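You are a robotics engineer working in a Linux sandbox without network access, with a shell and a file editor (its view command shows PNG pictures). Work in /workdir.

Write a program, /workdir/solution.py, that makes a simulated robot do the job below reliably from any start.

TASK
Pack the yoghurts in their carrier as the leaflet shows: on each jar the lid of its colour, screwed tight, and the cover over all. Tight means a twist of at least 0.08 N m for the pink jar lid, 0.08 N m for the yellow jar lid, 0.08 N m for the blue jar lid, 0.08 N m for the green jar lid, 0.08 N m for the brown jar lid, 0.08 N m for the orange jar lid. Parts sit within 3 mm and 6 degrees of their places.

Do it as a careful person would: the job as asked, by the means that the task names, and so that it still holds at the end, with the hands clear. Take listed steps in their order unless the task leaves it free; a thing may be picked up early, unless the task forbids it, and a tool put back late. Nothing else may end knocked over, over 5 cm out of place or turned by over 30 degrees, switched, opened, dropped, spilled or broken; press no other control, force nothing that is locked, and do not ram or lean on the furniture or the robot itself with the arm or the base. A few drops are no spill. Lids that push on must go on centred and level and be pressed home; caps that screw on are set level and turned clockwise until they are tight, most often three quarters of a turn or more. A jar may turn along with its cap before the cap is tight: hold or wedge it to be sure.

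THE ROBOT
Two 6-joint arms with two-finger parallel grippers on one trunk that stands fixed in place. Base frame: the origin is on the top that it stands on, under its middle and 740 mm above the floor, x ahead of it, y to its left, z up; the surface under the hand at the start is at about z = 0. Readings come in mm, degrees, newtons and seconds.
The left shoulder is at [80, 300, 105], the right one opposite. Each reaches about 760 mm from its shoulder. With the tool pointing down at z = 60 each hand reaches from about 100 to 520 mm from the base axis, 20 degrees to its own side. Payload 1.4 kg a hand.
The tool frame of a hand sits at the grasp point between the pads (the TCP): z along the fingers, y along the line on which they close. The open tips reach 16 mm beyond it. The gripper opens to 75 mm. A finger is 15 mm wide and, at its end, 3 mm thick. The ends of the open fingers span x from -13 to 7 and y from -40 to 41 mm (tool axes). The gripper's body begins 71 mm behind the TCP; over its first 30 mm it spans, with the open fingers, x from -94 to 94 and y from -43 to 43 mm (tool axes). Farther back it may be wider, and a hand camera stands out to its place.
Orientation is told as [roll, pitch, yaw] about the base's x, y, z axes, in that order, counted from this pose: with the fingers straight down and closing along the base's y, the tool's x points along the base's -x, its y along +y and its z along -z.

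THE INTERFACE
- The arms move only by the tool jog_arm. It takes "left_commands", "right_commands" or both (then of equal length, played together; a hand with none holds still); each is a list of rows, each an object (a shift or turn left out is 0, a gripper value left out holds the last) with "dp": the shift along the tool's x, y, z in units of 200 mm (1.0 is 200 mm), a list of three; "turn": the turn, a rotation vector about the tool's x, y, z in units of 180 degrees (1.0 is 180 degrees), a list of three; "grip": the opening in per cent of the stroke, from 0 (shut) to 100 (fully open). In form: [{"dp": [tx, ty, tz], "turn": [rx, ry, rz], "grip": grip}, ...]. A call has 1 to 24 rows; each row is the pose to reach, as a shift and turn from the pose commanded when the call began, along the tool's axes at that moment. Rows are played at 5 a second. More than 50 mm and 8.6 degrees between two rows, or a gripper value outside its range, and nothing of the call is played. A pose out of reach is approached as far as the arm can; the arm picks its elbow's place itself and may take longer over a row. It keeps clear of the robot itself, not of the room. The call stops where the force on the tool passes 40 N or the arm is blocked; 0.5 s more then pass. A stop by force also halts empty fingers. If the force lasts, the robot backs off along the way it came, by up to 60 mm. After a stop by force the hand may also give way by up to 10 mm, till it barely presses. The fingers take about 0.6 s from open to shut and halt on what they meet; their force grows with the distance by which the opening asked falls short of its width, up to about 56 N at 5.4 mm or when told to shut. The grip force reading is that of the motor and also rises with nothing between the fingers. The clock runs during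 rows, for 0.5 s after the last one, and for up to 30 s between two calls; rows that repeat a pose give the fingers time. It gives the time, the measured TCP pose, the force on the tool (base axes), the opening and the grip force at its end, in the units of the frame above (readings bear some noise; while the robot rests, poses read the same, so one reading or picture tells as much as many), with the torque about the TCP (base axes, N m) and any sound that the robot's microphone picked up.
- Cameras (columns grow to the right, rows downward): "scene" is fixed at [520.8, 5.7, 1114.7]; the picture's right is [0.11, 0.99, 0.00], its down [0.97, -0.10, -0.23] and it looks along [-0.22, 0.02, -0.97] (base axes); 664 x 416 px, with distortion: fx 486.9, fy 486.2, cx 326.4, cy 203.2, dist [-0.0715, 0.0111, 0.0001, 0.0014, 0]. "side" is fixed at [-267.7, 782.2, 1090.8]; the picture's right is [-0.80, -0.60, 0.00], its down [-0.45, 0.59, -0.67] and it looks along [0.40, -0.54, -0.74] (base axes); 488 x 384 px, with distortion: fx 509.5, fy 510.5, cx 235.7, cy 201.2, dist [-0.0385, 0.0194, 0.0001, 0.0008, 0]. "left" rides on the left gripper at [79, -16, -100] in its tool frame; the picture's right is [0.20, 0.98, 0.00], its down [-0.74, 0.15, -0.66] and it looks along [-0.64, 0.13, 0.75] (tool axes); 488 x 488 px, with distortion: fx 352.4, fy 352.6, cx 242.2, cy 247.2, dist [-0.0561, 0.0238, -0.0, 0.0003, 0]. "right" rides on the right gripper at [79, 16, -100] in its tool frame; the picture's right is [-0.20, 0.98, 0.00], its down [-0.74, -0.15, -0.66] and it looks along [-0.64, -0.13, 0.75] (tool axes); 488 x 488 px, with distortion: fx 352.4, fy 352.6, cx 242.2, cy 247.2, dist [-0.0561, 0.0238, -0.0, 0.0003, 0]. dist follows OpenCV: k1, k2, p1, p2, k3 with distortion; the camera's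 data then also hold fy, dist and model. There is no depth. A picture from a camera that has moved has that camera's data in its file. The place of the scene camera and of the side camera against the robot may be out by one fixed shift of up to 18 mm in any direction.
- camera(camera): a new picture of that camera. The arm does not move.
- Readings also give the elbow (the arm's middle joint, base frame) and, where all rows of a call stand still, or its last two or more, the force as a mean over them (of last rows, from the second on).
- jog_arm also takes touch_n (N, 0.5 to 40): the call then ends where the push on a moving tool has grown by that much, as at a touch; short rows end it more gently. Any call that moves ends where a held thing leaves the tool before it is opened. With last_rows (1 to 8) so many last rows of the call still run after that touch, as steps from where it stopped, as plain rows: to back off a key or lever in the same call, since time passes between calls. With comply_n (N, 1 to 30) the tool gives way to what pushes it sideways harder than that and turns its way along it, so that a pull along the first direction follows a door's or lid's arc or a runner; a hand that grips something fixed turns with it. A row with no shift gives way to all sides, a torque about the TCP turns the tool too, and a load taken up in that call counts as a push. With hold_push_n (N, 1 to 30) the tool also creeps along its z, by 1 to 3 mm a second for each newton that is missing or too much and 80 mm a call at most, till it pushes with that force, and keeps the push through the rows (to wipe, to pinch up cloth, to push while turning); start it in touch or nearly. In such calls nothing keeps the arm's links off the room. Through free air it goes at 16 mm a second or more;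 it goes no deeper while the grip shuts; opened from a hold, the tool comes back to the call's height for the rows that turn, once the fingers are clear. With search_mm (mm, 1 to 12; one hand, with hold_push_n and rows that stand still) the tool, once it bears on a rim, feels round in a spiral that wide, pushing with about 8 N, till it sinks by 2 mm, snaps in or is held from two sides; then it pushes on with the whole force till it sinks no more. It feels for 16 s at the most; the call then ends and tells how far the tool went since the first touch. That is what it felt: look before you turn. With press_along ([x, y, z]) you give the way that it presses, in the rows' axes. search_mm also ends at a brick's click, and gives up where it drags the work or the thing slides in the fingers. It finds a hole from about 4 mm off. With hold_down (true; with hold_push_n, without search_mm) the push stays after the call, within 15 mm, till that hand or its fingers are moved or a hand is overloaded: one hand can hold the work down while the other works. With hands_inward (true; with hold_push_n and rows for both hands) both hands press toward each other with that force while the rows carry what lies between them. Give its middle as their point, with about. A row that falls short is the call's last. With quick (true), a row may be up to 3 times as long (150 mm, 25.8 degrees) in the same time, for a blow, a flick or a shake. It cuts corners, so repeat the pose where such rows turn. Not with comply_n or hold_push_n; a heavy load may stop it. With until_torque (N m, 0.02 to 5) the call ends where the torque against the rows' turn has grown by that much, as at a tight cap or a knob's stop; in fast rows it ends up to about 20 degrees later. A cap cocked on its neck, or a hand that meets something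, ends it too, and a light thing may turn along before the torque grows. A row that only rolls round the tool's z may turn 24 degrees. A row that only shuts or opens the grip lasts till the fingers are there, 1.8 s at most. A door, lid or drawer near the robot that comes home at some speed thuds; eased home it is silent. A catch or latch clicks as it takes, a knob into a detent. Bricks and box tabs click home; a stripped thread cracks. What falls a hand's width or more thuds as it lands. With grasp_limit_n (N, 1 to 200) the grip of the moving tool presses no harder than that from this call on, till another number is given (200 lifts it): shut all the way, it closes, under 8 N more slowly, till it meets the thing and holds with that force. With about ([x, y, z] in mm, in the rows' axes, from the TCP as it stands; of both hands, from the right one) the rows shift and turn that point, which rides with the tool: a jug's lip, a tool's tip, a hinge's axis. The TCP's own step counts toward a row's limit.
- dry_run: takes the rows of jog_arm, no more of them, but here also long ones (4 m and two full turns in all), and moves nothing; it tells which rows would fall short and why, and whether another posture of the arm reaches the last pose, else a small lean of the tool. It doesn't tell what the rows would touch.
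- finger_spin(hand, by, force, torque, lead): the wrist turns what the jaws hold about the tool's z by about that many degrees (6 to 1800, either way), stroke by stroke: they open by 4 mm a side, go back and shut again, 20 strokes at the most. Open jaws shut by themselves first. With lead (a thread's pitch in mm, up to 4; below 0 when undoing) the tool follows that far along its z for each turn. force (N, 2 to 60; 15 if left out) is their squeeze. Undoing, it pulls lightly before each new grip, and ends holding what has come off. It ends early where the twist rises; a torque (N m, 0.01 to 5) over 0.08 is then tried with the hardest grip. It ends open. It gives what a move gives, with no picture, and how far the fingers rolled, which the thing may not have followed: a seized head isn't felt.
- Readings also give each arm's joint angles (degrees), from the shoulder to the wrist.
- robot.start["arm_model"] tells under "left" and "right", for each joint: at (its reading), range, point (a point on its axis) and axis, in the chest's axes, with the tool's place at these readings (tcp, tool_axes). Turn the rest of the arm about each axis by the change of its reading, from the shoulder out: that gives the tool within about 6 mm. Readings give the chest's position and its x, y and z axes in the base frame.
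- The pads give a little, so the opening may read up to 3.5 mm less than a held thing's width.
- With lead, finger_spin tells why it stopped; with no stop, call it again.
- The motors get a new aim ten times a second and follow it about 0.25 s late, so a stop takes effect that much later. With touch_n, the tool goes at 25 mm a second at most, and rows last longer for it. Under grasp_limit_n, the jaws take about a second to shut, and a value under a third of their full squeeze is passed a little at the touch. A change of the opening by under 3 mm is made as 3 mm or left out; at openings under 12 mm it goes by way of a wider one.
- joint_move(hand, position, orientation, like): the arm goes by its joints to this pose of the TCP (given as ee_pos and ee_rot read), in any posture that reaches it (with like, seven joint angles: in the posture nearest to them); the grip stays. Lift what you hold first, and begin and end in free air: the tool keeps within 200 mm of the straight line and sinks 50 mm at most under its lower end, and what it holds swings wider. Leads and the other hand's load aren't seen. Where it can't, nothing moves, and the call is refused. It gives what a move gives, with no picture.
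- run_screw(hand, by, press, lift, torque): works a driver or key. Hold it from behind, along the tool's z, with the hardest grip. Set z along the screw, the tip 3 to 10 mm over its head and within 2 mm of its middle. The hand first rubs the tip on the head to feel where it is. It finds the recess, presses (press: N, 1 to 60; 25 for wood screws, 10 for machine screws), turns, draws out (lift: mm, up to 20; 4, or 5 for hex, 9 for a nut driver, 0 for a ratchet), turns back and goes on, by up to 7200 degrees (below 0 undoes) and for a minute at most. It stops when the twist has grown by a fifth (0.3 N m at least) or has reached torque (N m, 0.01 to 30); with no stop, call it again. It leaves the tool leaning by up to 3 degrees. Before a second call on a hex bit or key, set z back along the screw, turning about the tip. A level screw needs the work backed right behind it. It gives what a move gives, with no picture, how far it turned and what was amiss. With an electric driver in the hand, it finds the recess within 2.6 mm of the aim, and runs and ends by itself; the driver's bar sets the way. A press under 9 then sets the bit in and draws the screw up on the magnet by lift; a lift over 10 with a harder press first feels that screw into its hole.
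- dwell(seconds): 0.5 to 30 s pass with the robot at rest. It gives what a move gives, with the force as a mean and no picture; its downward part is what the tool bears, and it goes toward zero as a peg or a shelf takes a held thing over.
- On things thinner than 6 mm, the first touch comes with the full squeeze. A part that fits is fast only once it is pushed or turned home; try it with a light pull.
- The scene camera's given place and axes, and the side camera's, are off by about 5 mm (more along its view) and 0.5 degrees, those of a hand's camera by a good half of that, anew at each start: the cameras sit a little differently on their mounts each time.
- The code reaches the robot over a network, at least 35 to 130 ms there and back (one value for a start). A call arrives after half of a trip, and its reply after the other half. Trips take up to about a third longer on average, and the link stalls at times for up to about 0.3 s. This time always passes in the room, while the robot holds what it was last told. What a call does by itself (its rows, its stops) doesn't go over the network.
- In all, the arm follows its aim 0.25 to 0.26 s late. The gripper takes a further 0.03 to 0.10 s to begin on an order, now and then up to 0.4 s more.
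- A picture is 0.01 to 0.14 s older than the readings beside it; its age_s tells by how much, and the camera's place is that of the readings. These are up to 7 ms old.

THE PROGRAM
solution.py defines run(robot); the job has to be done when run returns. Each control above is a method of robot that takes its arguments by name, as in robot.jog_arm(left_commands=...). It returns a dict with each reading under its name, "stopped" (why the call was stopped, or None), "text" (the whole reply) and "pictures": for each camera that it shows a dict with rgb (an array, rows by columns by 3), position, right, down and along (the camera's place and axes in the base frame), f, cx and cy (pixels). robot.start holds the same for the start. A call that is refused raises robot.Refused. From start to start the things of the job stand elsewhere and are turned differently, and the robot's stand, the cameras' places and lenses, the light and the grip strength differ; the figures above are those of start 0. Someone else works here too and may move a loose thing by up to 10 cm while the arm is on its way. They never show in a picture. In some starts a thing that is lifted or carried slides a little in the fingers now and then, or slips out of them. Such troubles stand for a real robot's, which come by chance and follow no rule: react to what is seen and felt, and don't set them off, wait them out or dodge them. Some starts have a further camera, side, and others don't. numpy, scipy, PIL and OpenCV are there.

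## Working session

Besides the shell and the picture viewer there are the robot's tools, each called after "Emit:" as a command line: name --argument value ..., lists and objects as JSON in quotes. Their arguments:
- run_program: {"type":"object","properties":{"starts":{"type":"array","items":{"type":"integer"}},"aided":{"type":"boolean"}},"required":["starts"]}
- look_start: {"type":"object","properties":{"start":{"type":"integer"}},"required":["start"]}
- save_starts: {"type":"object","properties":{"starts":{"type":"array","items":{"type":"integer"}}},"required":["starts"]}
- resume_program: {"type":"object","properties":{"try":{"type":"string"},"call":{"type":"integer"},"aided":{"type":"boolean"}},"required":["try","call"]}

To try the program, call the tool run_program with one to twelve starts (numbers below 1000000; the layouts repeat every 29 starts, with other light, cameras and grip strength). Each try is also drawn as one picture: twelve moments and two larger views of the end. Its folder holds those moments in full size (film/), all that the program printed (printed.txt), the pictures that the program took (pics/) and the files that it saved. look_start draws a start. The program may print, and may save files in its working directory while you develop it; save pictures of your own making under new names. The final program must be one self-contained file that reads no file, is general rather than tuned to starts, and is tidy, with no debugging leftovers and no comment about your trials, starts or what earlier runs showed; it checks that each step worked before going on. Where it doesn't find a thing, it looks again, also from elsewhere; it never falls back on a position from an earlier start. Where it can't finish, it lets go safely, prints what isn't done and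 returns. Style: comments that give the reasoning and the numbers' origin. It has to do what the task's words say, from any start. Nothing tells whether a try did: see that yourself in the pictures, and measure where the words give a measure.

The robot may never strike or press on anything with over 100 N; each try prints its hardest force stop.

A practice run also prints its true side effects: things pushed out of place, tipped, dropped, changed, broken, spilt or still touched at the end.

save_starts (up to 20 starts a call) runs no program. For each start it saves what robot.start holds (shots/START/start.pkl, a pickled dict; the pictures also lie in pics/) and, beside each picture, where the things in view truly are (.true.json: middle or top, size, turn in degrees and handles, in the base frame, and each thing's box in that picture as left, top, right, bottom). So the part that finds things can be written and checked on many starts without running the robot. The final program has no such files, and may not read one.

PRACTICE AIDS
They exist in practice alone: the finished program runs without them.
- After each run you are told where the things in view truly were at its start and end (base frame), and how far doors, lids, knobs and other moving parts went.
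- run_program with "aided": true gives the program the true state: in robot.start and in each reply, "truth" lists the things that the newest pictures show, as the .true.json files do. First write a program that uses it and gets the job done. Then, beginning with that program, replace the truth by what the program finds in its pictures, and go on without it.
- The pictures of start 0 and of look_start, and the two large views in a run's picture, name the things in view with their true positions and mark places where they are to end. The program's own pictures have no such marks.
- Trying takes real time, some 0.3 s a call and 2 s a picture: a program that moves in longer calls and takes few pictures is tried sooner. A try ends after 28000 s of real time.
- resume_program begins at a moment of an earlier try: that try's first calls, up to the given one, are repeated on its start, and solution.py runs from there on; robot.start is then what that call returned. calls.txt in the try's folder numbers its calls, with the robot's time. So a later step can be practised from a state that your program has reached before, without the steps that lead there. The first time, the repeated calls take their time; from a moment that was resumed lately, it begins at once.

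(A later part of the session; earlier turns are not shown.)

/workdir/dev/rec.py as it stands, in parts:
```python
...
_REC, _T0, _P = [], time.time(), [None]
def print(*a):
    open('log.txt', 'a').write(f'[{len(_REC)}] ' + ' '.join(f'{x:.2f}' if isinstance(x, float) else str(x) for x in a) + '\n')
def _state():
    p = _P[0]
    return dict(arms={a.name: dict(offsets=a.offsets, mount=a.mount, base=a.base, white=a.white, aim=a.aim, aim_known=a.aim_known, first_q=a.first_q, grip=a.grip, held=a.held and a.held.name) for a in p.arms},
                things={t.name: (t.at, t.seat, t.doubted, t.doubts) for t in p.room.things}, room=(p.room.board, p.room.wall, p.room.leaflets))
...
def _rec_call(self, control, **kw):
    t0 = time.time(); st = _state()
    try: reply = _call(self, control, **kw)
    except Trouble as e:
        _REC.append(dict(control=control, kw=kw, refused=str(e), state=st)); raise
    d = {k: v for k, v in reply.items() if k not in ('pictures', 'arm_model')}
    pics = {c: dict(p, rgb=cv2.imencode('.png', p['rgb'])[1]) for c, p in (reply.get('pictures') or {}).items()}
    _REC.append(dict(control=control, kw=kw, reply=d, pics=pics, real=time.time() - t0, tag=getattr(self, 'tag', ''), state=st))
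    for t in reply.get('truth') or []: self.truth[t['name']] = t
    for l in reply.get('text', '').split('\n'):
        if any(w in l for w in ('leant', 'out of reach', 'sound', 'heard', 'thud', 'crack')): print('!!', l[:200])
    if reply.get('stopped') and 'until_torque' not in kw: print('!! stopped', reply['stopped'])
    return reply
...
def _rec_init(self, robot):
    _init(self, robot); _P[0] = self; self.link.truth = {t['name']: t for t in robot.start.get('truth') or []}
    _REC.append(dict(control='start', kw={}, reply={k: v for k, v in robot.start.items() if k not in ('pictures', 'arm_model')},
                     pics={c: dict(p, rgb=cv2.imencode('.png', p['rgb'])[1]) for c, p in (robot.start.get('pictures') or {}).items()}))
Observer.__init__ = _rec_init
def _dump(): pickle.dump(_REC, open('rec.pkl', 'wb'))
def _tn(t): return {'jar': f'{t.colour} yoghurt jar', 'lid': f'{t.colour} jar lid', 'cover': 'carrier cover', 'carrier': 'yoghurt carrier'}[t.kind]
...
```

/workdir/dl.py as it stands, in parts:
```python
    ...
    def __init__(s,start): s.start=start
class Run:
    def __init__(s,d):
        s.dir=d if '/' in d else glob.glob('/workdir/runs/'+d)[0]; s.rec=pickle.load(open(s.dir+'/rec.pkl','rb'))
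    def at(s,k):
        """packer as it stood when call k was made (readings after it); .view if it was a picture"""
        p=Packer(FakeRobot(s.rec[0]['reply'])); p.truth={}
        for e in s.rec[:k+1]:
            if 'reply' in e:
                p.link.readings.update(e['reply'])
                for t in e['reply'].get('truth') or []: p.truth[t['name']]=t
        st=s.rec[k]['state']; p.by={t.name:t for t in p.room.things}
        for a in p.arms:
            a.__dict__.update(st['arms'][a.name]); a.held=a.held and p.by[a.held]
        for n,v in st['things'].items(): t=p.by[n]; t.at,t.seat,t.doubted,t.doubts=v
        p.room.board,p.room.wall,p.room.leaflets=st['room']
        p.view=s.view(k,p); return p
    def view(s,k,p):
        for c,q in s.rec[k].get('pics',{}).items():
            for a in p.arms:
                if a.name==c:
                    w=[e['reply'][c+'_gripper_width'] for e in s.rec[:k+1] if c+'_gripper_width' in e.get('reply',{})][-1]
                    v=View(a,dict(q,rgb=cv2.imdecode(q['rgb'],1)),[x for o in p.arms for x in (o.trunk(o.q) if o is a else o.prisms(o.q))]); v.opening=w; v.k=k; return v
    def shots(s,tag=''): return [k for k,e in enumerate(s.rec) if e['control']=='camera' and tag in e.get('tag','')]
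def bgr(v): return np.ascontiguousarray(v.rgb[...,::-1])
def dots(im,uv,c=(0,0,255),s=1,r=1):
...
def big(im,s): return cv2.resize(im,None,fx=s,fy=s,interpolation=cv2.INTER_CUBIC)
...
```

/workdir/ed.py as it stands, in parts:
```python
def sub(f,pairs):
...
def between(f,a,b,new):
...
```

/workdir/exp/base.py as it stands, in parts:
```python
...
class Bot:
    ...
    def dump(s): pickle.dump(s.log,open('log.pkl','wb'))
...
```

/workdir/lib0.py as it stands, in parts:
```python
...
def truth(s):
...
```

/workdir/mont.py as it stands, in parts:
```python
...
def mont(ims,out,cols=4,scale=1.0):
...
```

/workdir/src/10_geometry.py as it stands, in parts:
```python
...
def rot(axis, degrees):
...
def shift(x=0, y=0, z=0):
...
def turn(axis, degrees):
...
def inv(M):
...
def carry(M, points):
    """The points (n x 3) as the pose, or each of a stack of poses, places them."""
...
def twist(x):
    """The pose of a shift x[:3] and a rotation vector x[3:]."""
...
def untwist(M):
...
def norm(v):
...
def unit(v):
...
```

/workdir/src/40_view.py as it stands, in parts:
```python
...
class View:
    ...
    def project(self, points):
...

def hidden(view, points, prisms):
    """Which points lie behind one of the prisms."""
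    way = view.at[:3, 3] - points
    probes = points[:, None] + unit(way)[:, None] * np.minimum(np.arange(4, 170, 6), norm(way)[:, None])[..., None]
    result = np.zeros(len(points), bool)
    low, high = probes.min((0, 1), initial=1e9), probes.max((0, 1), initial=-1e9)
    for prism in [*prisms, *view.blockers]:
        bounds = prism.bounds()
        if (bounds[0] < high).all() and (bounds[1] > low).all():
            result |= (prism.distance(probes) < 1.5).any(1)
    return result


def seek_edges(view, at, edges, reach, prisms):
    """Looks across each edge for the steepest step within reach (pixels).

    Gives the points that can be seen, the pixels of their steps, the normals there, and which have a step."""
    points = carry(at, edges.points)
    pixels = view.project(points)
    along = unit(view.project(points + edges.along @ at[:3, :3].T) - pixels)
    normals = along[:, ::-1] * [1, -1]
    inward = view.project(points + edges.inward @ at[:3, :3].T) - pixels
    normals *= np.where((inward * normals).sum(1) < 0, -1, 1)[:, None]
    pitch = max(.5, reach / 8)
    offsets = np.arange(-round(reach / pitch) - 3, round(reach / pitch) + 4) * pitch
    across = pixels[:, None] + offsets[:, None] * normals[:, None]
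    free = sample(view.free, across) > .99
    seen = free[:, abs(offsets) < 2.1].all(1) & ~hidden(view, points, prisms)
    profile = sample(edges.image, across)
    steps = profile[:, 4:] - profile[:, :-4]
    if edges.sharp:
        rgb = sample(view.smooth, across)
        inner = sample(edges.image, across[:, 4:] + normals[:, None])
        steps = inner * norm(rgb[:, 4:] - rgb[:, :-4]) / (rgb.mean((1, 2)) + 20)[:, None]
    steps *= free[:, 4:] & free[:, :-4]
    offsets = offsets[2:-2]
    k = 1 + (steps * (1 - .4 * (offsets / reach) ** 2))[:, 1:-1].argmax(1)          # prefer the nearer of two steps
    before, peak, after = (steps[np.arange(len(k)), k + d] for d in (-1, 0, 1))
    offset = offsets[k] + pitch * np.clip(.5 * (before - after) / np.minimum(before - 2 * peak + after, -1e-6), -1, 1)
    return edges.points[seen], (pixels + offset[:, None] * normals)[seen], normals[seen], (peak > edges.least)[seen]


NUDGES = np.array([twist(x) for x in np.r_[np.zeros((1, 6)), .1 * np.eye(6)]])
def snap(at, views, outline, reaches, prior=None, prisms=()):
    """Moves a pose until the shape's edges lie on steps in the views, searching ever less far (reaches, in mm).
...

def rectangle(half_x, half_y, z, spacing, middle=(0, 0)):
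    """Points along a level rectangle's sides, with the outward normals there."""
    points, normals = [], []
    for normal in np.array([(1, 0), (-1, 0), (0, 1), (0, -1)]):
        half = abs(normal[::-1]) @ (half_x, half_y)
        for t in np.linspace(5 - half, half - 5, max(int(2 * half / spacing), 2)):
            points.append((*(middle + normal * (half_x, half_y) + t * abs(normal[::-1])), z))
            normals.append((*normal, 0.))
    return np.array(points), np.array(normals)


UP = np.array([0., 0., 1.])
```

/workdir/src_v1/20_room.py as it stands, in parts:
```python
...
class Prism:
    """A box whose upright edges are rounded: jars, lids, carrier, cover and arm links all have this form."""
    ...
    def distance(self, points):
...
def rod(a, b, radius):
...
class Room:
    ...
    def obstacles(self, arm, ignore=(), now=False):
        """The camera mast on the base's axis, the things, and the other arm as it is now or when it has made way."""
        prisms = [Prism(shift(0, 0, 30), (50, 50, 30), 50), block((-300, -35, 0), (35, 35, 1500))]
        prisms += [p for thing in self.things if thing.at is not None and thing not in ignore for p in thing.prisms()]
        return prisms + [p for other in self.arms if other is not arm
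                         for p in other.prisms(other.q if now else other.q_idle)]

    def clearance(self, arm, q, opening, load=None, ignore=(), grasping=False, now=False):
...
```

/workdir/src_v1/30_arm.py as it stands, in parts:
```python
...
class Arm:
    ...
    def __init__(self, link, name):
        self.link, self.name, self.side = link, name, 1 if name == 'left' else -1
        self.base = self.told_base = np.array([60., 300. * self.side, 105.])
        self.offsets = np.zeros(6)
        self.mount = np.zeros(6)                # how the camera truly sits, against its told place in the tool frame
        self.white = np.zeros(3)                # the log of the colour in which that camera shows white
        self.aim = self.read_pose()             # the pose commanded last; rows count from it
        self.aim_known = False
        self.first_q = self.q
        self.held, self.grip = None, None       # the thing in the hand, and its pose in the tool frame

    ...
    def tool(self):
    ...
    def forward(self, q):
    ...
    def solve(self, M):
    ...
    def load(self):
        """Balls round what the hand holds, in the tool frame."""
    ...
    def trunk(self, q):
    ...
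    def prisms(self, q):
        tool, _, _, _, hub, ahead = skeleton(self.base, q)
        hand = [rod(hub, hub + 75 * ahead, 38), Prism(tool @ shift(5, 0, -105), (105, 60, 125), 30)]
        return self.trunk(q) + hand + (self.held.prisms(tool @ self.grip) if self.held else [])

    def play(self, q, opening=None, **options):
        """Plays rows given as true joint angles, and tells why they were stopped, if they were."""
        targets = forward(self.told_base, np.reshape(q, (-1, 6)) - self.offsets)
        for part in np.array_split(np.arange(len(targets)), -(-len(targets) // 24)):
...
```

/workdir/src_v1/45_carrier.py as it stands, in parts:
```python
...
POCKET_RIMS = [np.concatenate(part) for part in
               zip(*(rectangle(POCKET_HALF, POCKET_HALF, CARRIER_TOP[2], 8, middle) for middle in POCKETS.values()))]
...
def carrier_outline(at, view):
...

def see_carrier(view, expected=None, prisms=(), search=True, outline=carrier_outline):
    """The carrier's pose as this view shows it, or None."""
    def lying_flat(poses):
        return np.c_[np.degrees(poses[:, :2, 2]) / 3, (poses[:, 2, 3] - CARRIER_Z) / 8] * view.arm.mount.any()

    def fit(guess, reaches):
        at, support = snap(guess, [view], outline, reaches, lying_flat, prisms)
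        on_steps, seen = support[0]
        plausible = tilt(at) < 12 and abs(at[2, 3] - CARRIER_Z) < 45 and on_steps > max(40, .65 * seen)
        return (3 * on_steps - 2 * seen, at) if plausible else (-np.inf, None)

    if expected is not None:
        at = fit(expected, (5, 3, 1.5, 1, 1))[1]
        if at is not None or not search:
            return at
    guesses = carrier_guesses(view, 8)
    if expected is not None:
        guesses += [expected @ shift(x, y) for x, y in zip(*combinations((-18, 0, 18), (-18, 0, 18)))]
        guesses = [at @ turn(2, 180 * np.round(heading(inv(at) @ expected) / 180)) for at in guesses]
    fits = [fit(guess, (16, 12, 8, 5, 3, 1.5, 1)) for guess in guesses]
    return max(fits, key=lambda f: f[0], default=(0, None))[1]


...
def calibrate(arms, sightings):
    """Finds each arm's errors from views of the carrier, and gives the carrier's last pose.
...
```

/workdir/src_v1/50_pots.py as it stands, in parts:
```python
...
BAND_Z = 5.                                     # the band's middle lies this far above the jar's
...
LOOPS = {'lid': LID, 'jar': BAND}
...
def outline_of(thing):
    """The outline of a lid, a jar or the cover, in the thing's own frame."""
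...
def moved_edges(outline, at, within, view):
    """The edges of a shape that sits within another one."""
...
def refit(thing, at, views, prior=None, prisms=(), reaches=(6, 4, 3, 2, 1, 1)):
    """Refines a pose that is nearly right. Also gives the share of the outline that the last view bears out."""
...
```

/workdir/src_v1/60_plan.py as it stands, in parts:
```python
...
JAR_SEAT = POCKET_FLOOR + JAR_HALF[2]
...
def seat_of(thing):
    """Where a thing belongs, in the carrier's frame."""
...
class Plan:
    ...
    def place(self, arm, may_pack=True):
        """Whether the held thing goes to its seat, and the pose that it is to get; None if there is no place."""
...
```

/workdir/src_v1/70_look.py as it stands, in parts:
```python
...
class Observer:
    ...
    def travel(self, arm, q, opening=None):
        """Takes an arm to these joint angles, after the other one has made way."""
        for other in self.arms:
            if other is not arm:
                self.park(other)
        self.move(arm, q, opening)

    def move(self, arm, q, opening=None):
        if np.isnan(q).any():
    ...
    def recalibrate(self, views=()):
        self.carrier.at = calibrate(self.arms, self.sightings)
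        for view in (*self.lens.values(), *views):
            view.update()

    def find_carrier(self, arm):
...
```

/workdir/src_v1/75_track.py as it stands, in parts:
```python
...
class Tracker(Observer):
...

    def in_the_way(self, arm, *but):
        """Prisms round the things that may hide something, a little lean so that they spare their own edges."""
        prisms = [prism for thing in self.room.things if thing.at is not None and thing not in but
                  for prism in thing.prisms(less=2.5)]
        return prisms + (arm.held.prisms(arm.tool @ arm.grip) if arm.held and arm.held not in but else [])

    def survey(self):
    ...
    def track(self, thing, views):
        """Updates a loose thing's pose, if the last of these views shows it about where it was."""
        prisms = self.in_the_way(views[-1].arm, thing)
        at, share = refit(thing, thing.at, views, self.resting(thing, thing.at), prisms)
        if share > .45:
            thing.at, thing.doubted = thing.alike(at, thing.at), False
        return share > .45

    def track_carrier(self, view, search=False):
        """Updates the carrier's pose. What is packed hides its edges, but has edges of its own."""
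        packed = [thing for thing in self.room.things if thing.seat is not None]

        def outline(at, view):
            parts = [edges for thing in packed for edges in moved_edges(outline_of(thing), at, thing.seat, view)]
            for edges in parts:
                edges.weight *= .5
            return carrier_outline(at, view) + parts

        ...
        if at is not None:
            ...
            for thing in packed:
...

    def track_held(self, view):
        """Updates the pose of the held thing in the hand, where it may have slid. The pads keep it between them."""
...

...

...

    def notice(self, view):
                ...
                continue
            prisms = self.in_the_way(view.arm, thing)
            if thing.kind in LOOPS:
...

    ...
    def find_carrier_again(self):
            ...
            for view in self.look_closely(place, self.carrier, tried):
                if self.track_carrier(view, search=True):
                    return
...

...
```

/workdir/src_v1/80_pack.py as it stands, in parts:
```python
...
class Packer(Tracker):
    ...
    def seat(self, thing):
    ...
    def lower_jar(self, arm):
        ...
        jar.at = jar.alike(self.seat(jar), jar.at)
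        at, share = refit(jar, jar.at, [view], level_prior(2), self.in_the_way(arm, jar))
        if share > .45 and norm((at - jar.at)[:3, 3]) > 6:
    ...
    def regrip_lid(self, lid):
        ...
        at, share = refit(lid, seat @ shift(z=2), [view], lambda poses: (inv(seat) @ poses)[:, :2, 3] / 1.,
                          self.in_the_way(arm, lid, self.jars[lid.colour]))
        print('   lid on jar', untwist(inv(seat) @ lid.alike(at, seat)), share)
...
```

View /workdir/m202.png

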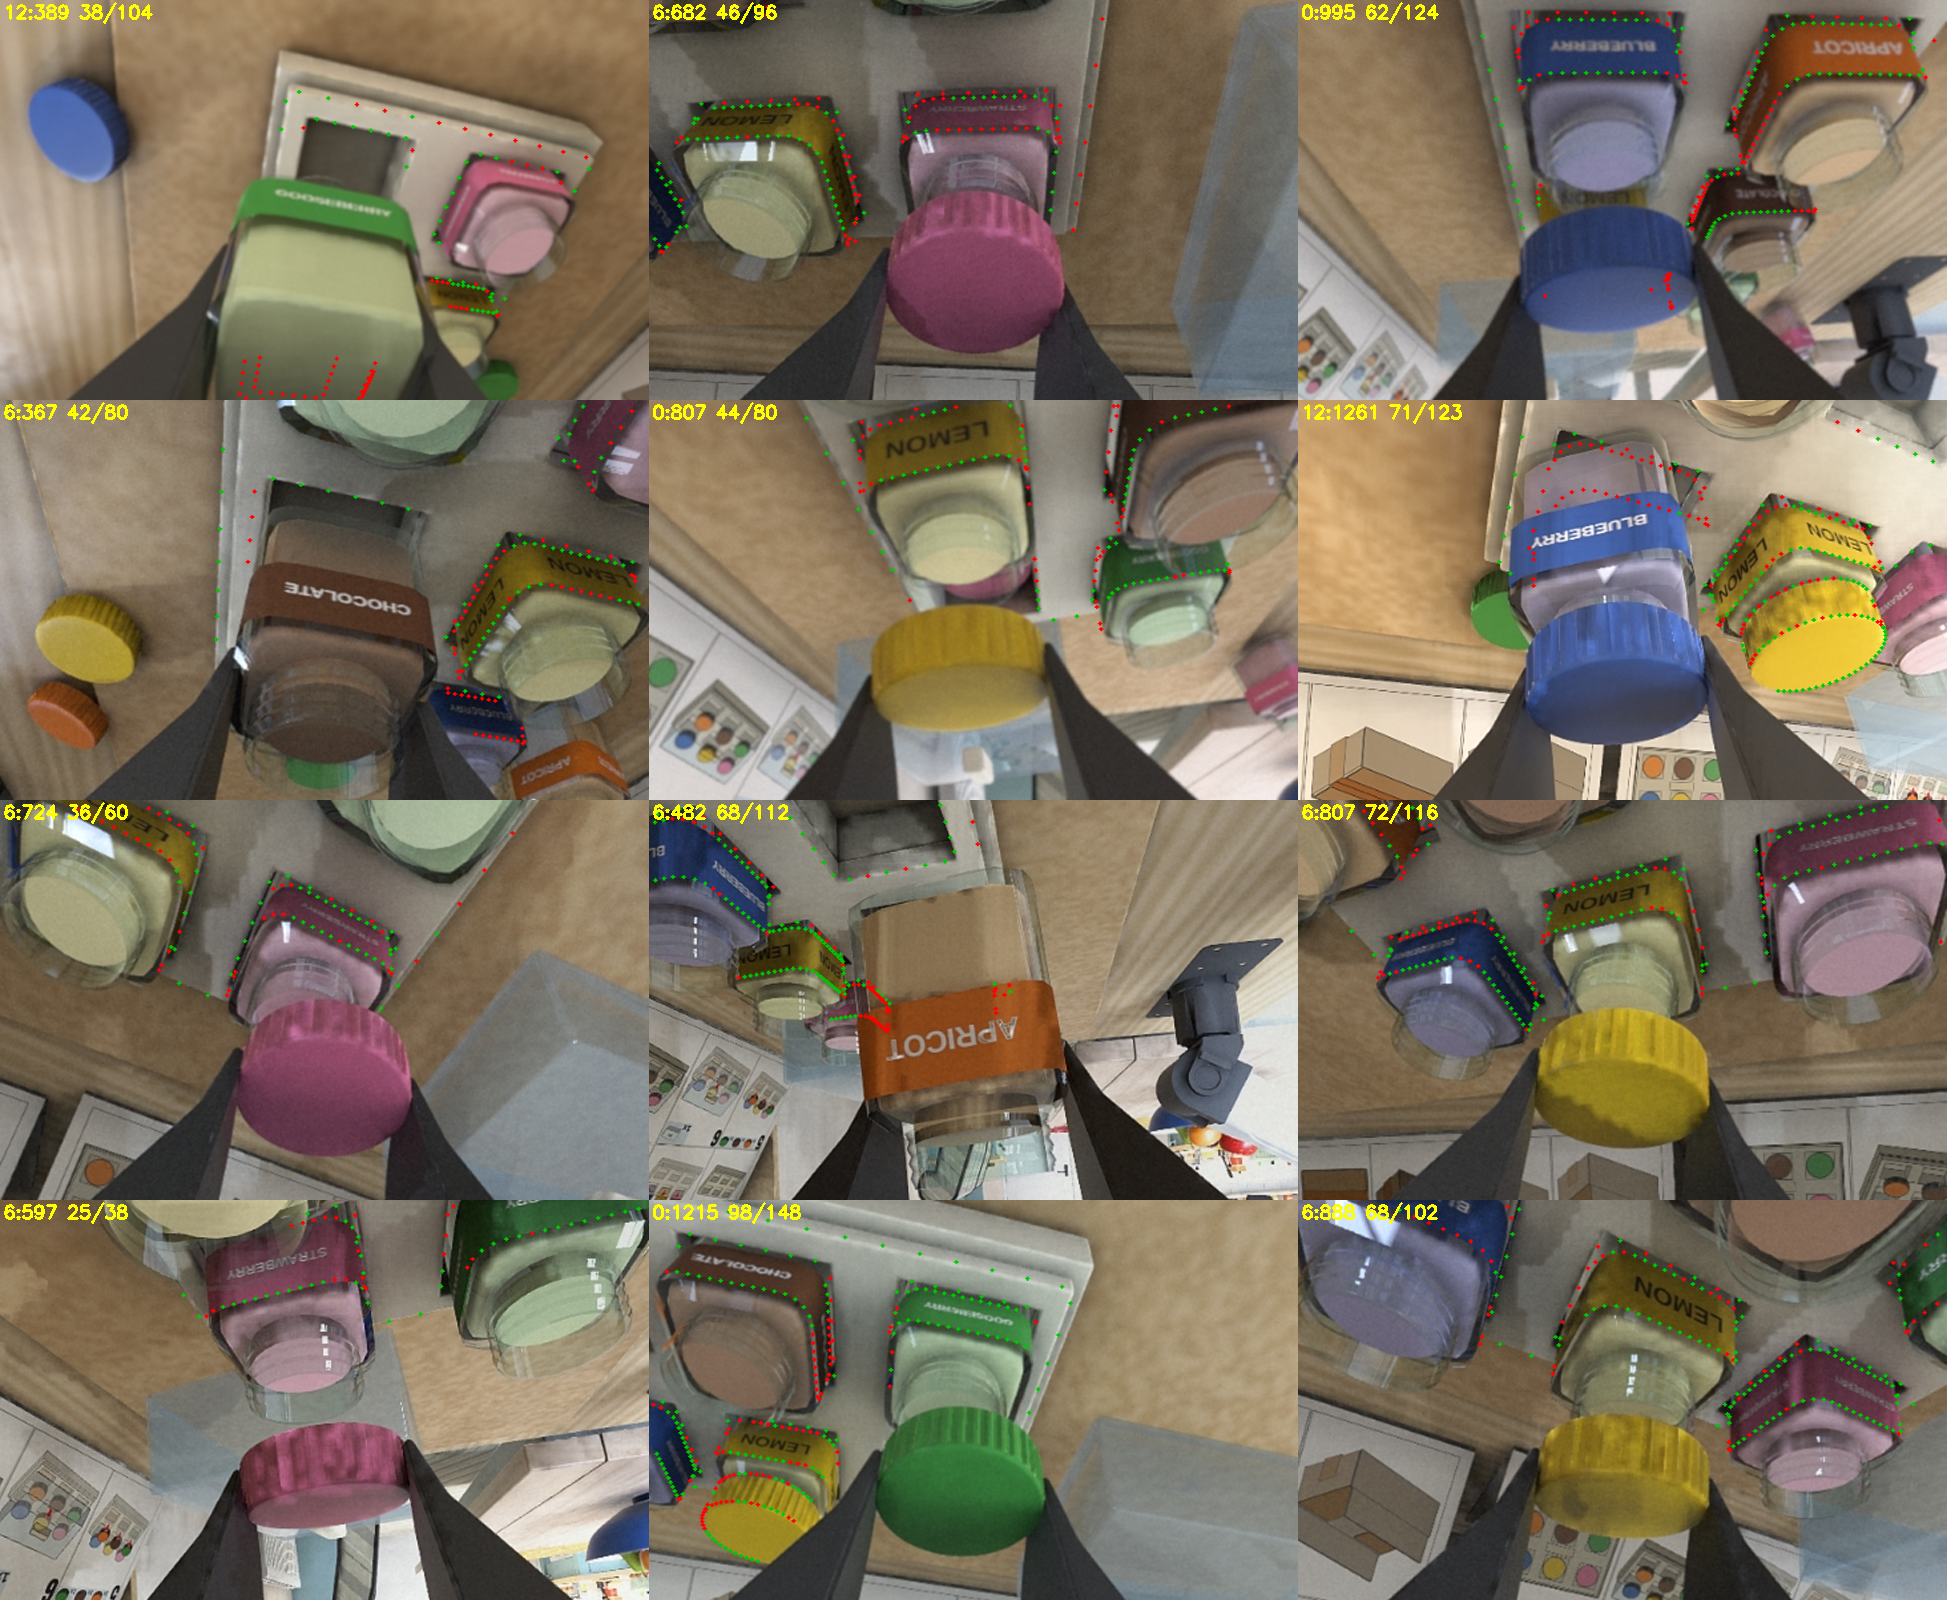

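```bash
cd /workdir; python3 - <<'E'
from ed import *
between('src/40_view.py','def hidden(view','def seek_edges','''def hidden(view, points, prisms):
    """Which points lie behind one of the prisms. Each line of sight is probed where it passes the prism."""
    way, length = unit(view.at[:3, 3] - points), norm(view.at[:3, 3] - points)
    result = np.zeros(len(points), bool)
    for prism in [*prisms, *view.blockers]:
        offset, size = prism.at[:3, 3] - points, norm(prism.half)
        along = (offset * way).sum(1)
        near = np.flatnonzero((norm(offset - along[:, None] * way) < size) & (along > -size) & ~result)
        if len(near):
            steps = np.clip(along[near, None] + np.linspace(-size, size, 19), 4, length[near, None])
            result[near] = (prism.distance(points[near, None] + way[near, None] * steps[..., None]) < 1.5).any(1)
    return result


''')
sub('src/20_room.py',[
('''        return prisms + [p for other in self.arms if other is not arm
                         for p in other.prisms(other.q if now else other.q_idle)]
''','''        for other in self.arms:
            if other is not arm:
                q = other.q if now else other.q_idle
                prisms += other.prisms(q) + (other.load_prisms(q) if other.held not in ignore else [])
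        return prisms
''')])
sub('src/30_arm.py',[
('''        return self.trunk(q) + hand + (self.held.prisms(tool @ self.grip) if self.held else [])
''','''        return self.trunk(q) + hand

    def load_prisms(self, q):
        return self.held.prisms(self.forward(q) @ self.grip) if self.held else []
'''),
('''        self.held, self.grip = None, None''','''        self.landmark = None                    # the carrier's pose as this arm's camera has been finding it
        self.held, self.grip = None, None'''),
('''        hand = [rod(hub, hub + 75 * ahead, 38), Prism(tool @ shift(5, 0, -105), (105, 60, 125), 30)]
''','''        hand = [rod(hub, hub + 75 * ahead, 38), Prism(tool @ shift(5, 0, -145), (105, 60, 85), 30),
                Prism(tool @ shift(-22, 0, -22), (34, self.width / 2 + 20, 40), 10)]
''')])
sub('src/40_view.py',[('''def rectangle(''','''def staying_near(at, mm, degrees):
    """A prior for poses close to this one."""
    def residuals(poses):
        off = inv(at) @ poses
        return np.c_[off[:, :3, 3] / mm, np.degrees(off[:, (2, 0, 1), (1, 2, 0)]) / degrees]
    return residuals


def rectangle(''')])
sub('src/45_carrier.py',[
("def see_carrier(view, expected=None, prisms=(), search=True, outline=carrier_outline):","def see_carrier(view, expected=None, search=True, prisms=lambda at: (), outline=carrier_outline):"),
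("lying_flat, prisms)","lying_flat, prisms(guess))"),
("on_steps > max(40, .65 * seen)","on_steps > max(40, .6 * seen)"),
])
sub('src/70_look.py',[
('''        self.carrier.at = calibrate(self.arms, self.sightings)
''','''        self.carrier.at = calibrate(self.arms, self.sightings)
        for arm in self.arms:
            arm.landmark = self.carrier.at
''')])
sub('src/75_track.py',[
('''    def in_the_way(self, arm, *but):
        """Prisms round the things that may hide something, a little lean so that they spare their own edges."""
        prisms = [prism for thing in self.room.things if thing.at is not None and thing not in but
                  for prism in thing.prisms(less=2.5)]
        return prisms + (arm.held.prisms(arm.tool @ arm.grip) if arm.held and arm.held not in but else [])
''','''    def in_the_way(self, *but):
        """Prisms round the things that may hide something, a little lean so that they spare their own edges."""
        prisms = [prism for thing in self.room.things if thing.at is not None and thing not in but
                  for prism in thing.prisms(less=2.5)]
        return prisms + [prism for arm in self.arms if arm.held not in but for prism in arm.load_prisms(arm.q)]
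'''),
("self.in_the_way(views[-1].arm, thing)","self.in_the_way(thing)"),("self.in_the_way(view.arm, thing)","self.in_the_way(thing)"),
("if self.track_carrier(view, search=True):","if self.search_carrier(view):"),
])
between('src/75_track.py','    def track_carrier(self','    def track_held','''    def packed(self):
        return [thing for thing in self.room.things if thing.seat is not None]

    def laden_outline(self, at, view):
        """What is packed hides some of the carrier's edges, but has edges of its own."""
        parts = [edges for thing in self.packed() for edges in moved_edges(outline_of(thing), at, thing.seat, view)]
        for edges in parts:
            edges.weight *= .5
        return carrier_outline(at, view) + parts

    def put_carrier(self, at):
        self.carrier.at = at
        for thing in self.packed():
            thing.at = at @ thing.seat

    def track_carrier(self, view):
        """Refines the carrier's pose from whatever shows of it, and tells whether nothing speaks against it.

        From one posture to the next an arm finds it within 1.5 mm and half a degree of the same place."""
        arm = view.arm
        self.put_carrier(arm.landmark)
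        at, support = snap(arm.landmark, [view], self.laden_outline, (7, 5, 3, 2, 2),
                           staying_near(arm.landmark, 1.5, .5), self.in_the_way(self.carrier, self.cover))
        on_steps, seen = support[0]
        if on_steps < .45 * (seen - 15):
            return False
        self.put_carrier(at)
        arm.landmark = arm.landmark @ twist(untwist(inv(arm.landmark) @ at) * on_steps / (on_steps + 100))
        return True

    def search_carrier(self, view):
        """Looks for the carrier anywhere in a view, and tells whether it is there."""
        at = see_carrier(view, view.arm.landmark, True, outline=self.laden_outline, prisms=lambda at: [
            prism for thing in self.packed() for prism in thing.prisms(at @ thing.seat, 2.5)])
        if at is None:
            return False
        moved = untwist(inv(view.arm.landmark) @ at)
        if norm(moved[:2]) > 3 or abs(moved[5]) > 1:
            for arm in self.arms:
                arm.landmark = arm.landmark @ shift(*moved[:2]) @ turn(2, moved[5])
        self.put_carrier(view.arm.landmark)
        self.carrier.doubted = False
        return True

''')
sub('src/80_pack.py',[("self.in_the_way(arm, jar)","self.in_the_way(jar)"),("self.in_the_way(arm, lid, self","self.in_the_way(lid, self")])
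sub('dev/rec.py',[
("    _REC.append(dict(control=control, kw=kw, refused=str(e), state=st)); raise","    _put(dict(control=control, kw=kw, refused=str(e), state=st)); raise"),
("    _REC.append(dict(control=control, kw=kw, reply=d","    _put(dict(control=control, kw=kw, reply=d"),
("    _REC.append(dict(control='start'","    _put(dict(control='start'"),
("def _dump(): pickle.dump(_REC, open('rec.pkl', 'wb'))","def _dump(): pass"),
("def _state():","def _put(e):\n    _REC.append(0)\n    with open('rec.pkl', 'ab') as f: pickle.dump(e, f)\n    if len(_REC) > _MAXCALLS or time.time() - _T0 > _MAXREAL: raise SystemExit('practice limit')\n_MAXCALLS, _MAXREAL = 1200, 3300\ndef _state():"),
("first_q=a.first_q,","first_q=a.first_q, landmark=a.landmark,"),
("    t0 = time.time(); st = _state()","    t0 = time.time(); st = _state()\n    if time.process_time() > 900: raise SystemExit('practice cpu limit')"),
])
sub('dl.py',[("s.rec=pickle.load(open(s.dir+'/rec.pkl','rb'))","s.rec=load_rec(s.dir+'/rec.pkl')"),
("class Run:","""def load_rec(f):
    out=[]
    with open(f,'rb') as h:
        while True:
            try: e=pickle.load(h)
            except EOFError: return out
            out+=e if isinstance(e,list) else [e]
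class Run:""")])
E
cat > a6.py <<'E'
from dl import *
rng=np.random.default_rng(0)
A=[];B=[]
for d in '013_start0','013_start6','013_start12':
    R=Run(d); S=R.shots()
    k0=[k for k in S if '/survey' not in R.rec[k]['tag']][0]
    anchor=R.at(k0).carrier.at; lm={'left':anchor,'right':anchor}
    E=[]
    for k in S:
        if not any(w in R.rec[k]['tag'] for w in('look_at_work','regrip_lid','lower_jar')): continue
        p=R.at(k); v=p.view; arm=v.arm
        import dl; sn=dl.snap; last=[]
        def spy(*a,**kw): r=sn(*a,**kw); last[:]=r[1][0]; return r
        dl.snap=spy
        for trial in range(2):
            a=rng.uniform(0,6.28); r=rng.uniform(40,100)
            arm.landmark=lm[arm.name]@shift(r*np.cos(a),r*np.sin(a))@turn(2,rng.normal(0,5)); ok=p.track_carrier(v); B.append((*last,ok))
        arm.landmark=lm[arm.name]; ok=p.track_carrier(v); lm[arm.name]=arm.landmark; A.append((*last,ok)); dl.snap=sn
        if arm.held and arm.held.kind!='cover':
            t=arm.held; T=p.truth.get({'jar':f'{t.colour} yoghurt jar','lid':f'{t.colour} jar lid'}[t.kind]); C=p.truth['yoghurt carrier']
            p.track_held(v)
            true=(np.array(T['centre'])-C['centre'])@rot(2,C['yaw']); est=(inv(p.carrier.at)@arm.tool@arm.grip)[:3,3]
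            E.append((k,t.kind=='lid',true[2]-seat_of(t)[2,3],*(est-true)))
    E=np.array(E)
    for lid in 0,1:
        s=(E[:,1]==lid)&(E[:,2]<(50,30)[lid]); print(d,'lid' if lid else 'jar',s.sum(),'mean',E[s,3:].mean(0),'sd',E[s,3:].std(0),'worst',E[s][np.argsort(-norm(E[s,3:5]))[:3]][:,[0,3,4,5]].tolist().__repr__()[:0], np.round(E[s][np.argsort(-norm(E[s,3:5]))[:3]][:,[0,3,4,5]],1).tolist())
A,B=np.array(A),np.array(B)
print('unmoved',A[:,2].mean(),np.percentile(A[:,0]/A[:,1],[0,2,10,50])); s=B[:,1]>30; print('moved',B[:,2].mean(),B[s,2].mean(),np.percentile(B[s,0]/B[s,1],[50,90,98,100]))
E
python3 a6.py 2>&1 | grep -v Warn
```

```text
013_start0 jar 16 mean [ 0.72  2.61 -1.81] sd [1.79 1.79 0.89] worst  [[451.0, 3.4, 6.0, -2.8], [456.0, 3.6, 5.7, -3.8], [402.0, 1.3, 4.7, -0.7]]
013_start0 lid 21 mean [-0.08  1.46 -1.93] sd [1.46 1.43 1.58] worst  [[581.0, -4.3, -0.4, -5.5], [636.0, 0.8, 3.6, -1.8], [631.0, 0.5, 3.2, -1.6]]
013_start6 jar 37 mean [-1.2   1.97 -0.98] sd [1.94 1.32 1.23] worst  [[414.0, -6.8, 3.7, -4.6], [423.0, -0.0, 5.1, -1.9], [433.0, -0.0, 5.0, -0.7]]
013_start6 lid 10 mean [-0.71  2.33 -1.41] sd [1.15 1.02 1.31] worst  [[687.0, 1.3, 3.7, -3.2], [690.0, 0.7, 3.7, -3.5], [888.0, -1.9, 2.6, -0.2]]
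013_start12 jar 16 mean [ 0.38  0.66 -3.09] sd [2.05 1.36 3.56] worst  [[359.0, 5.1, 2.2, -9.8], [341.0, 4.1, 1.3, -8.7], [350.0, 2.9, 1.2, -8.0]]
013_start12 lid 8 mean [-2.48 -0.13 -3.04] sd [0.33 0.41 0.51] worst  [[1120.0, -3.1, -0.7, -2.8], [1115.0, -2.7, -0.1, -2.6], [1130.0, -2.6, -0.1, -2.8]]
unmoved 1.0 [0.54 0.61 0.7  0.83]
moved 0.14492753623188406 0.03958333333333333 [0.15 0.26 0.35 0.56]
```

```bash
cd /workdir; cat > a7.py <<'E'
from dl import *
import collections
ims=[];D=collections.defaultdict(list)
for d in '013_start0','013_start6','013_start12':
    R=Run(d); S=R.shots()
    k0=[k for k in S if '/survey' not in R.rec[k]['tag']][0]
    anchor=R.at(k0).carrier.at
    for k in S:
        if not any(w in R.rec[k]['tag'] for w in('look_at_work','regrip_lid','lower_jar','review')): continue
        p=R.at(k); v=p.view; arm=v.arm; p.put_carrier(anchor)
        at,sup=snap(anchor,[v],carrier_outline,(7,5,3,2,1,1),staying_near(anchor,6,1),p.in_the_way(p.carrier,p.cover))
        if sup[0,0]<55 or sup[0,0]<.6*sup[0,1]: continue
        C=p.truth['yoghurt carrier']; p.put_carrier(at)
        for t in p.room.things:
            if t.kind not in LOOPS or (t.seat is None and arm.held is not t): continue
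            T=p.truth.get({'jar':f'{t.colour} yoghurt jar','lid':f'{t.colour} jar lid'}[t.kind])
            if not T or T['tilt']>30: continue
            c=(np.array(T['centre'])-C['centre'])@rot(2,C['yaw'])
            if t.seat is not None and t.kind=='jar': c[2]=JAR_SEAT
            M=(arm.tool@arm.grip if arm.held is t else at@t.seat).copy(); M[:3,3]=carry(at,c[None])[0]
            pr=p.in_the_way(t,p.carrier,p.jars[t.colour])
            dist=norm(M[:3,3]-v.at[:3,3]); far=4*v.focal[0]/dist
            if dist>220: continue
            for j,e in enumerate(outline_of(t)(M,v)):
                if not len(e.points): continue
                pts,st,n,good=seek_edges(v,M,e,far,pr)
                if good.sum()<4: continue
                if j==2 and good.sum()<7: continue
                off=((st-v.project(carry(M,pts)))*n).sum(1)[good]*dist/v.focal[0]
                D[t.kind,arm.held is t,j].append(np.mean(off) if j==2 else np.median(off))
            fit,sh=refit(t,M,[v],None if arm.held is t else (lambda P:np.degrees((inv(at)@P)[:,:2,2])/.3),pr)
            if sh>.6:
                e=fit[:3,3]-M[:3,3]; ray=unit(M[:3,3]-v.at[:3,3]); D[t.kind,arm.held is t,'depth%'].append(100*e@ray/dist); D[t.kind,arm.held is t,'z'].append((e-ray*(e@ray))[2])
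            if arm.held is t and len(ims)<60: 
                im=big(bgr(v),2)
                for e in outline_of(t)(M,v): dots(im,v.project(carry(M,e.points)),(0,0,255),2,1.2)
                dots(im,v.project(carry(at,POCKET_RIMS[0])),(255,0,0),2,1.2); ims.append(im[:600,150:800])
for key in sorted(D,key=str): x=np.array(D[key]); print(key,len(x),'median %.2f iqr'%np.median(x),np.percentile(x,[25,75]))
mont(ims[::len(ims)//6][:6],'m203.png',3)
E
python3 a7.py 2>&1 | grep -v Warn
```

```text
('jar', False, 'depth%') 46 median 1.98 iqr [0.76 2.79]
('jar', False, 'z') 46 median 0.26 iqr [-0.08  0.47]
('jar', False, 0) 47 median -0.77 iqr [-1.31 -0.46]
('jar', False, 1) 47 median 0.95 iqr [0.52 1.25]
('jar', False, 2) 11 median 0.34 iqr [0.18 0.55]
('jar', True, 'depth%') 33 median 1.16 iqr [0.91 1.58]
('jar', True, 'z') 33 median 0.22 iqr [-0.    0.49]
('jar', True, 0) 33 median -0.48 iqr [-0.8  -0.19]
('jar', True, 1) 33 median 0.63 iqr [0.3 0.8]
('jar', True, 2) 6 median 0.47 iqr [0.31 0.5 ]
('lid', False, 'depth%') 13 median 2.37 iqr [1.91 2.95]
('lid', False, 'z') 13 median -0.22 iqr [-0.26  0.09]
('lid', False, 0) 15 median -0.13 iqr [-0.3   0.06]
('lid', False, 1) 13 median 1.27 iqr [0.97 1.44]
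('lid', False, 2) 12 median 0.42 iqr [0.28 0.64]
('lid', True, 'depth%') 5 median 3.69 iqr [2.84 4.05]
('lid', True, 'z') 5 median -0.47 iqr [-0.98 -0.44]
('lid', True, 0) 5 median 0.76 iqr [0.75 1.04]
('lid', True, 1) 5 median 0.28 iqr [-0.34  0.52]
```

View /workdir/m203.png

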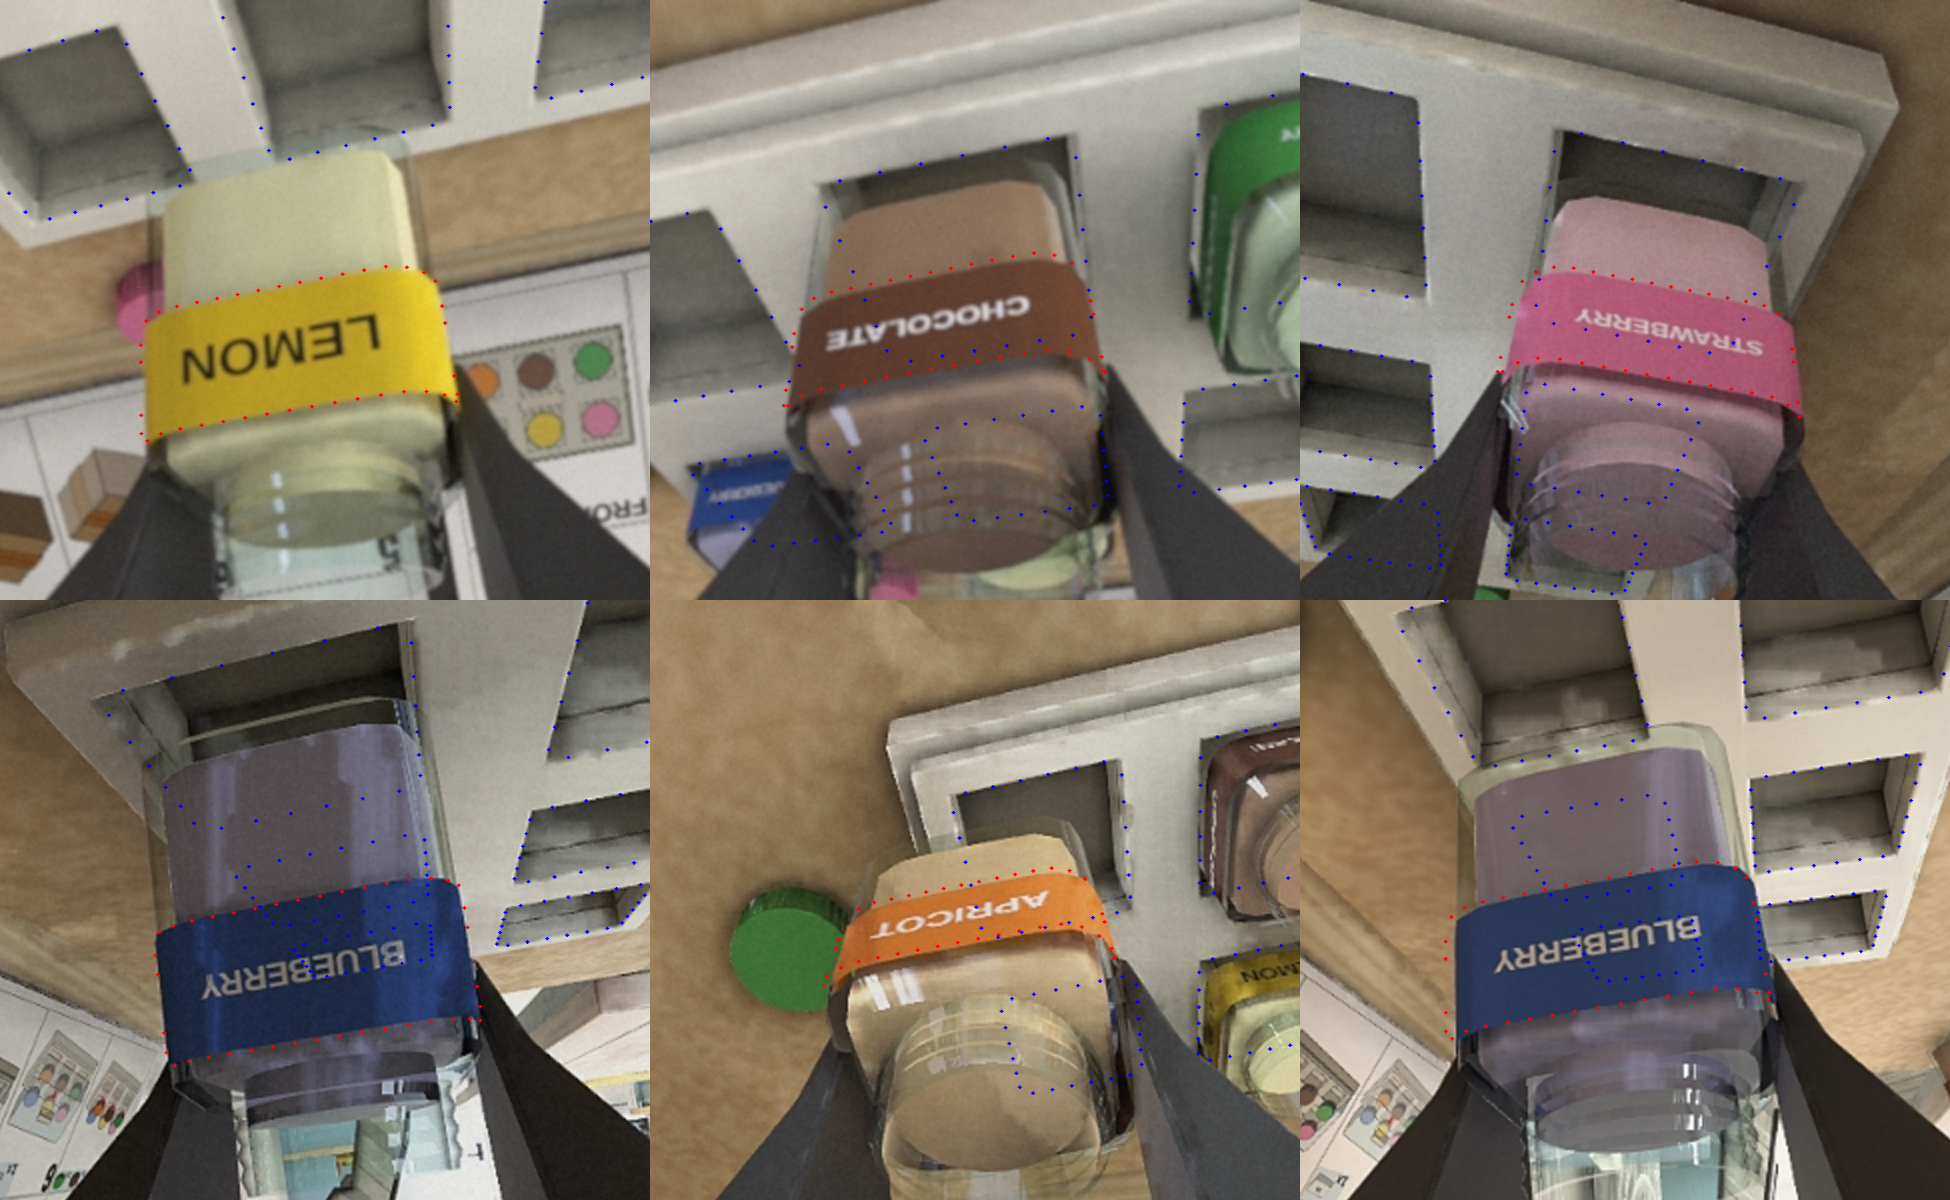

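```bash
cd /workdir; cat > a8.py <<'E'
from dl import *
import collections
OBS={'jar':[],'lid':[]}
for d in '013_start0','013_start6','013_start12':
    R=Run(d); S=R.shots()
    k0=[k for k in S if '/survey' not in R.rec[k]['tag']][0]
    anchor=R.at(k0).carrier.at
    for k in S:
        if not any(w in R.rec[k]['tag'] for w in('look_at_work','regrip_lid','lower_jar','review')): continue
        p=R.at(k); v=p.view; arm=v.arm; p.put_carrier(anchor)
        at,sup=snap(anchor,[v],carrier_outline,(7,5,3,2,1,1),staying_near(anchor,6,1),p.in_the_way(p.carrier,p.cover))
        if sup[0,0]<45 or sup[0,0]<.55*sup[0,1]: continue
        C=p.truth['yoghurt carrier']; p.put_carrier(at)
        for t in p.room.things:
            onjar=t.kind=='lid' and 'regrip' in R.rec[k]['tag'] and t.at is not None and norm((t.at-p.seat(t))[:3,3])<12
            if t.kind not in LOOPS or (t.seat is None and arm.held is not t and not onjar): continue
            T=p.truth.get({'jar':f'{t.colour} yoghurt jar','lid':f'{t.colour} jar lid'}[t.kind])
            if not T or T['tilt']>30: continue
            c=(np.array(T['centre'])-C['centre'])@rot(2,C['yaw'])
            if t.seat is not None and t.kind=='jar': c[2]=JAR_SEAT
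            M=(arm.tool@arm.grip if arm.held is t else p.seat(t)).copy(); M[:3,3]=carry(at,c[None])[0]
            pr=p.in_the_way(t,p.carrier,p.jars[t.colour])
            dist=norm(M[:3,3]-v.at[:3,3]); far=1.5*v.focal[0]/dist
            if dist>260: continue
            fit,sh=refit(t,M,[v],None if arm.held is t else (lambda P:np.degrees((inv(at)@P)[:,:2,2])/.3),pr)
            if sh<.6: continue
            P=[];ST=[];N=[];J=[]
            for j,e in enumerate(outline_of(t)(fit,v)):
                if not len(e.points): continue
                pts,st,n,good=seek_edges(v,fit,e,far,pr); P.append(pts[good]);ST.append(st[good]);N.append(n[good]);J+=[j]*good.sum()
            P,ST,N=map(np.concatenate,(P,ST,N))
            M[:3,:3]=fit[:3,:3]
            if len(P)>20: v.colours=None; OBS[t.kind].append((v,M,P,ST,N,np.array(J),dist,arm.held is t))
for kind,obs in OBS.items():
    L=LOOPS[kind]; A=[];b=[];meta=[]
    for v,M,P,ST,N,J,dist,held in obs:
        i=np.argmin(norm(P[:,None,:2]-L.ring[None,:,:2]),1); n=L.normals[i]; s=abs(n).sum(1,keepdims=True); z0=BAND_Z if kind=='jar' else 0
        sg=np.sign(P[:,2:]-z0)
        dirs=[n*s,-n*(s-1),UP*(P[:,2:]-z0)/L.half_height,UP+0*n] if kind=='jar' else [n*(J!=2)[:,None]*(sg>0),n*((J==2)[:,None]|(sg<0)),UP*(sg>0),UP*(sg<0)]
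        f=lambda Q,X=np.eye(4):((v.project(carry(M@X,Q))-ST)*N).sum(-1)
        r=f(P); G=np.array([(f(P+.1*d)-r)/.1 for d in dirs]).T; H=np.array([(f(P,X)-r)/.1 for X in NUDGES[1:]]).T
        G=np.c_[G,np.ones(len(P))]  # pixel bias
        W=np.linalg.inv(np.eye(len(P))*1.0+H@np.diag([.6,.6,.4,1.5 if held else .4,1.5 if held else .4,2])**2@H.T)
        A.append(G.T@W@G); b.append(G.T@W@r); meta.append(held)
    meta=np.array(meta)
    for name,s in ('held',meta),('set',~meta),('all',meta|~meta):
        for m in 4,5:
            AA=np.sum(np.array(A)[s],0)[:m,:m]; print(kind,name,s.sum(),-np.linalg.solve(AA,np.sum(np.array(b)[s],0)[:m]),'+-',np.sqrt(np.diag(np.linalg.inv(AA))))
E
python3 a8.py 2>&1 | grep -v Warn
```

```text
jar held 51 [-0.27  0.48 -0.16 -0.09] +- [0.04 0.11 0.02 0.11]
jar held 51 [-0.49  0.14 -0.33 -0.17 -0.59] +- [0.09 0.17 0.07 0.12 0.22]
jar set 149 [-0.31  0.66 -0.2   0.53] +- [0.03 0.07 0.01 0.07]
jar set 149 [-0.17  0.78  0.06  0.68  0.36] +- [0.03 0.07 0.03 0.07 0.04]
jar all 200 [-0.31  0.58 -0.17  0.34] +- [0.02 0.06 0.01 0.06]
jar all 200 [-0.21  0.69 -0.03  0.49  0.26] +- [0.02 0.06 0.02 0.06 0.03]
lid held 21 [-0.72 -0.49 -0.9  -0.5 ] +- [0.07 0.06 0.12 0.15]
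lid held 21 [-1.84 -1.54 -1.26 -0.59 -2.75] +- [0.28 0.26 0.14 0.15 0.66]
lid set 52 [-0.42 -0.4  -0.18  0.76] +- [0.02 0.03 0.09 0.11]
lid set 52 [-0.35 -0.34 -0.17  0.75  0.12] +- [0.08 0.07 0.09 0.11 0.12]
lid all 73 [-0.42 -0.45 -0.44  0.13] +- [0.02 0.03 0.07 0.09]
lid all 73 [-0.42 -0.45 -0.44  0.13 -0.  ] +- [0.06 0.06 0.07 0.09 0.1 ]
```

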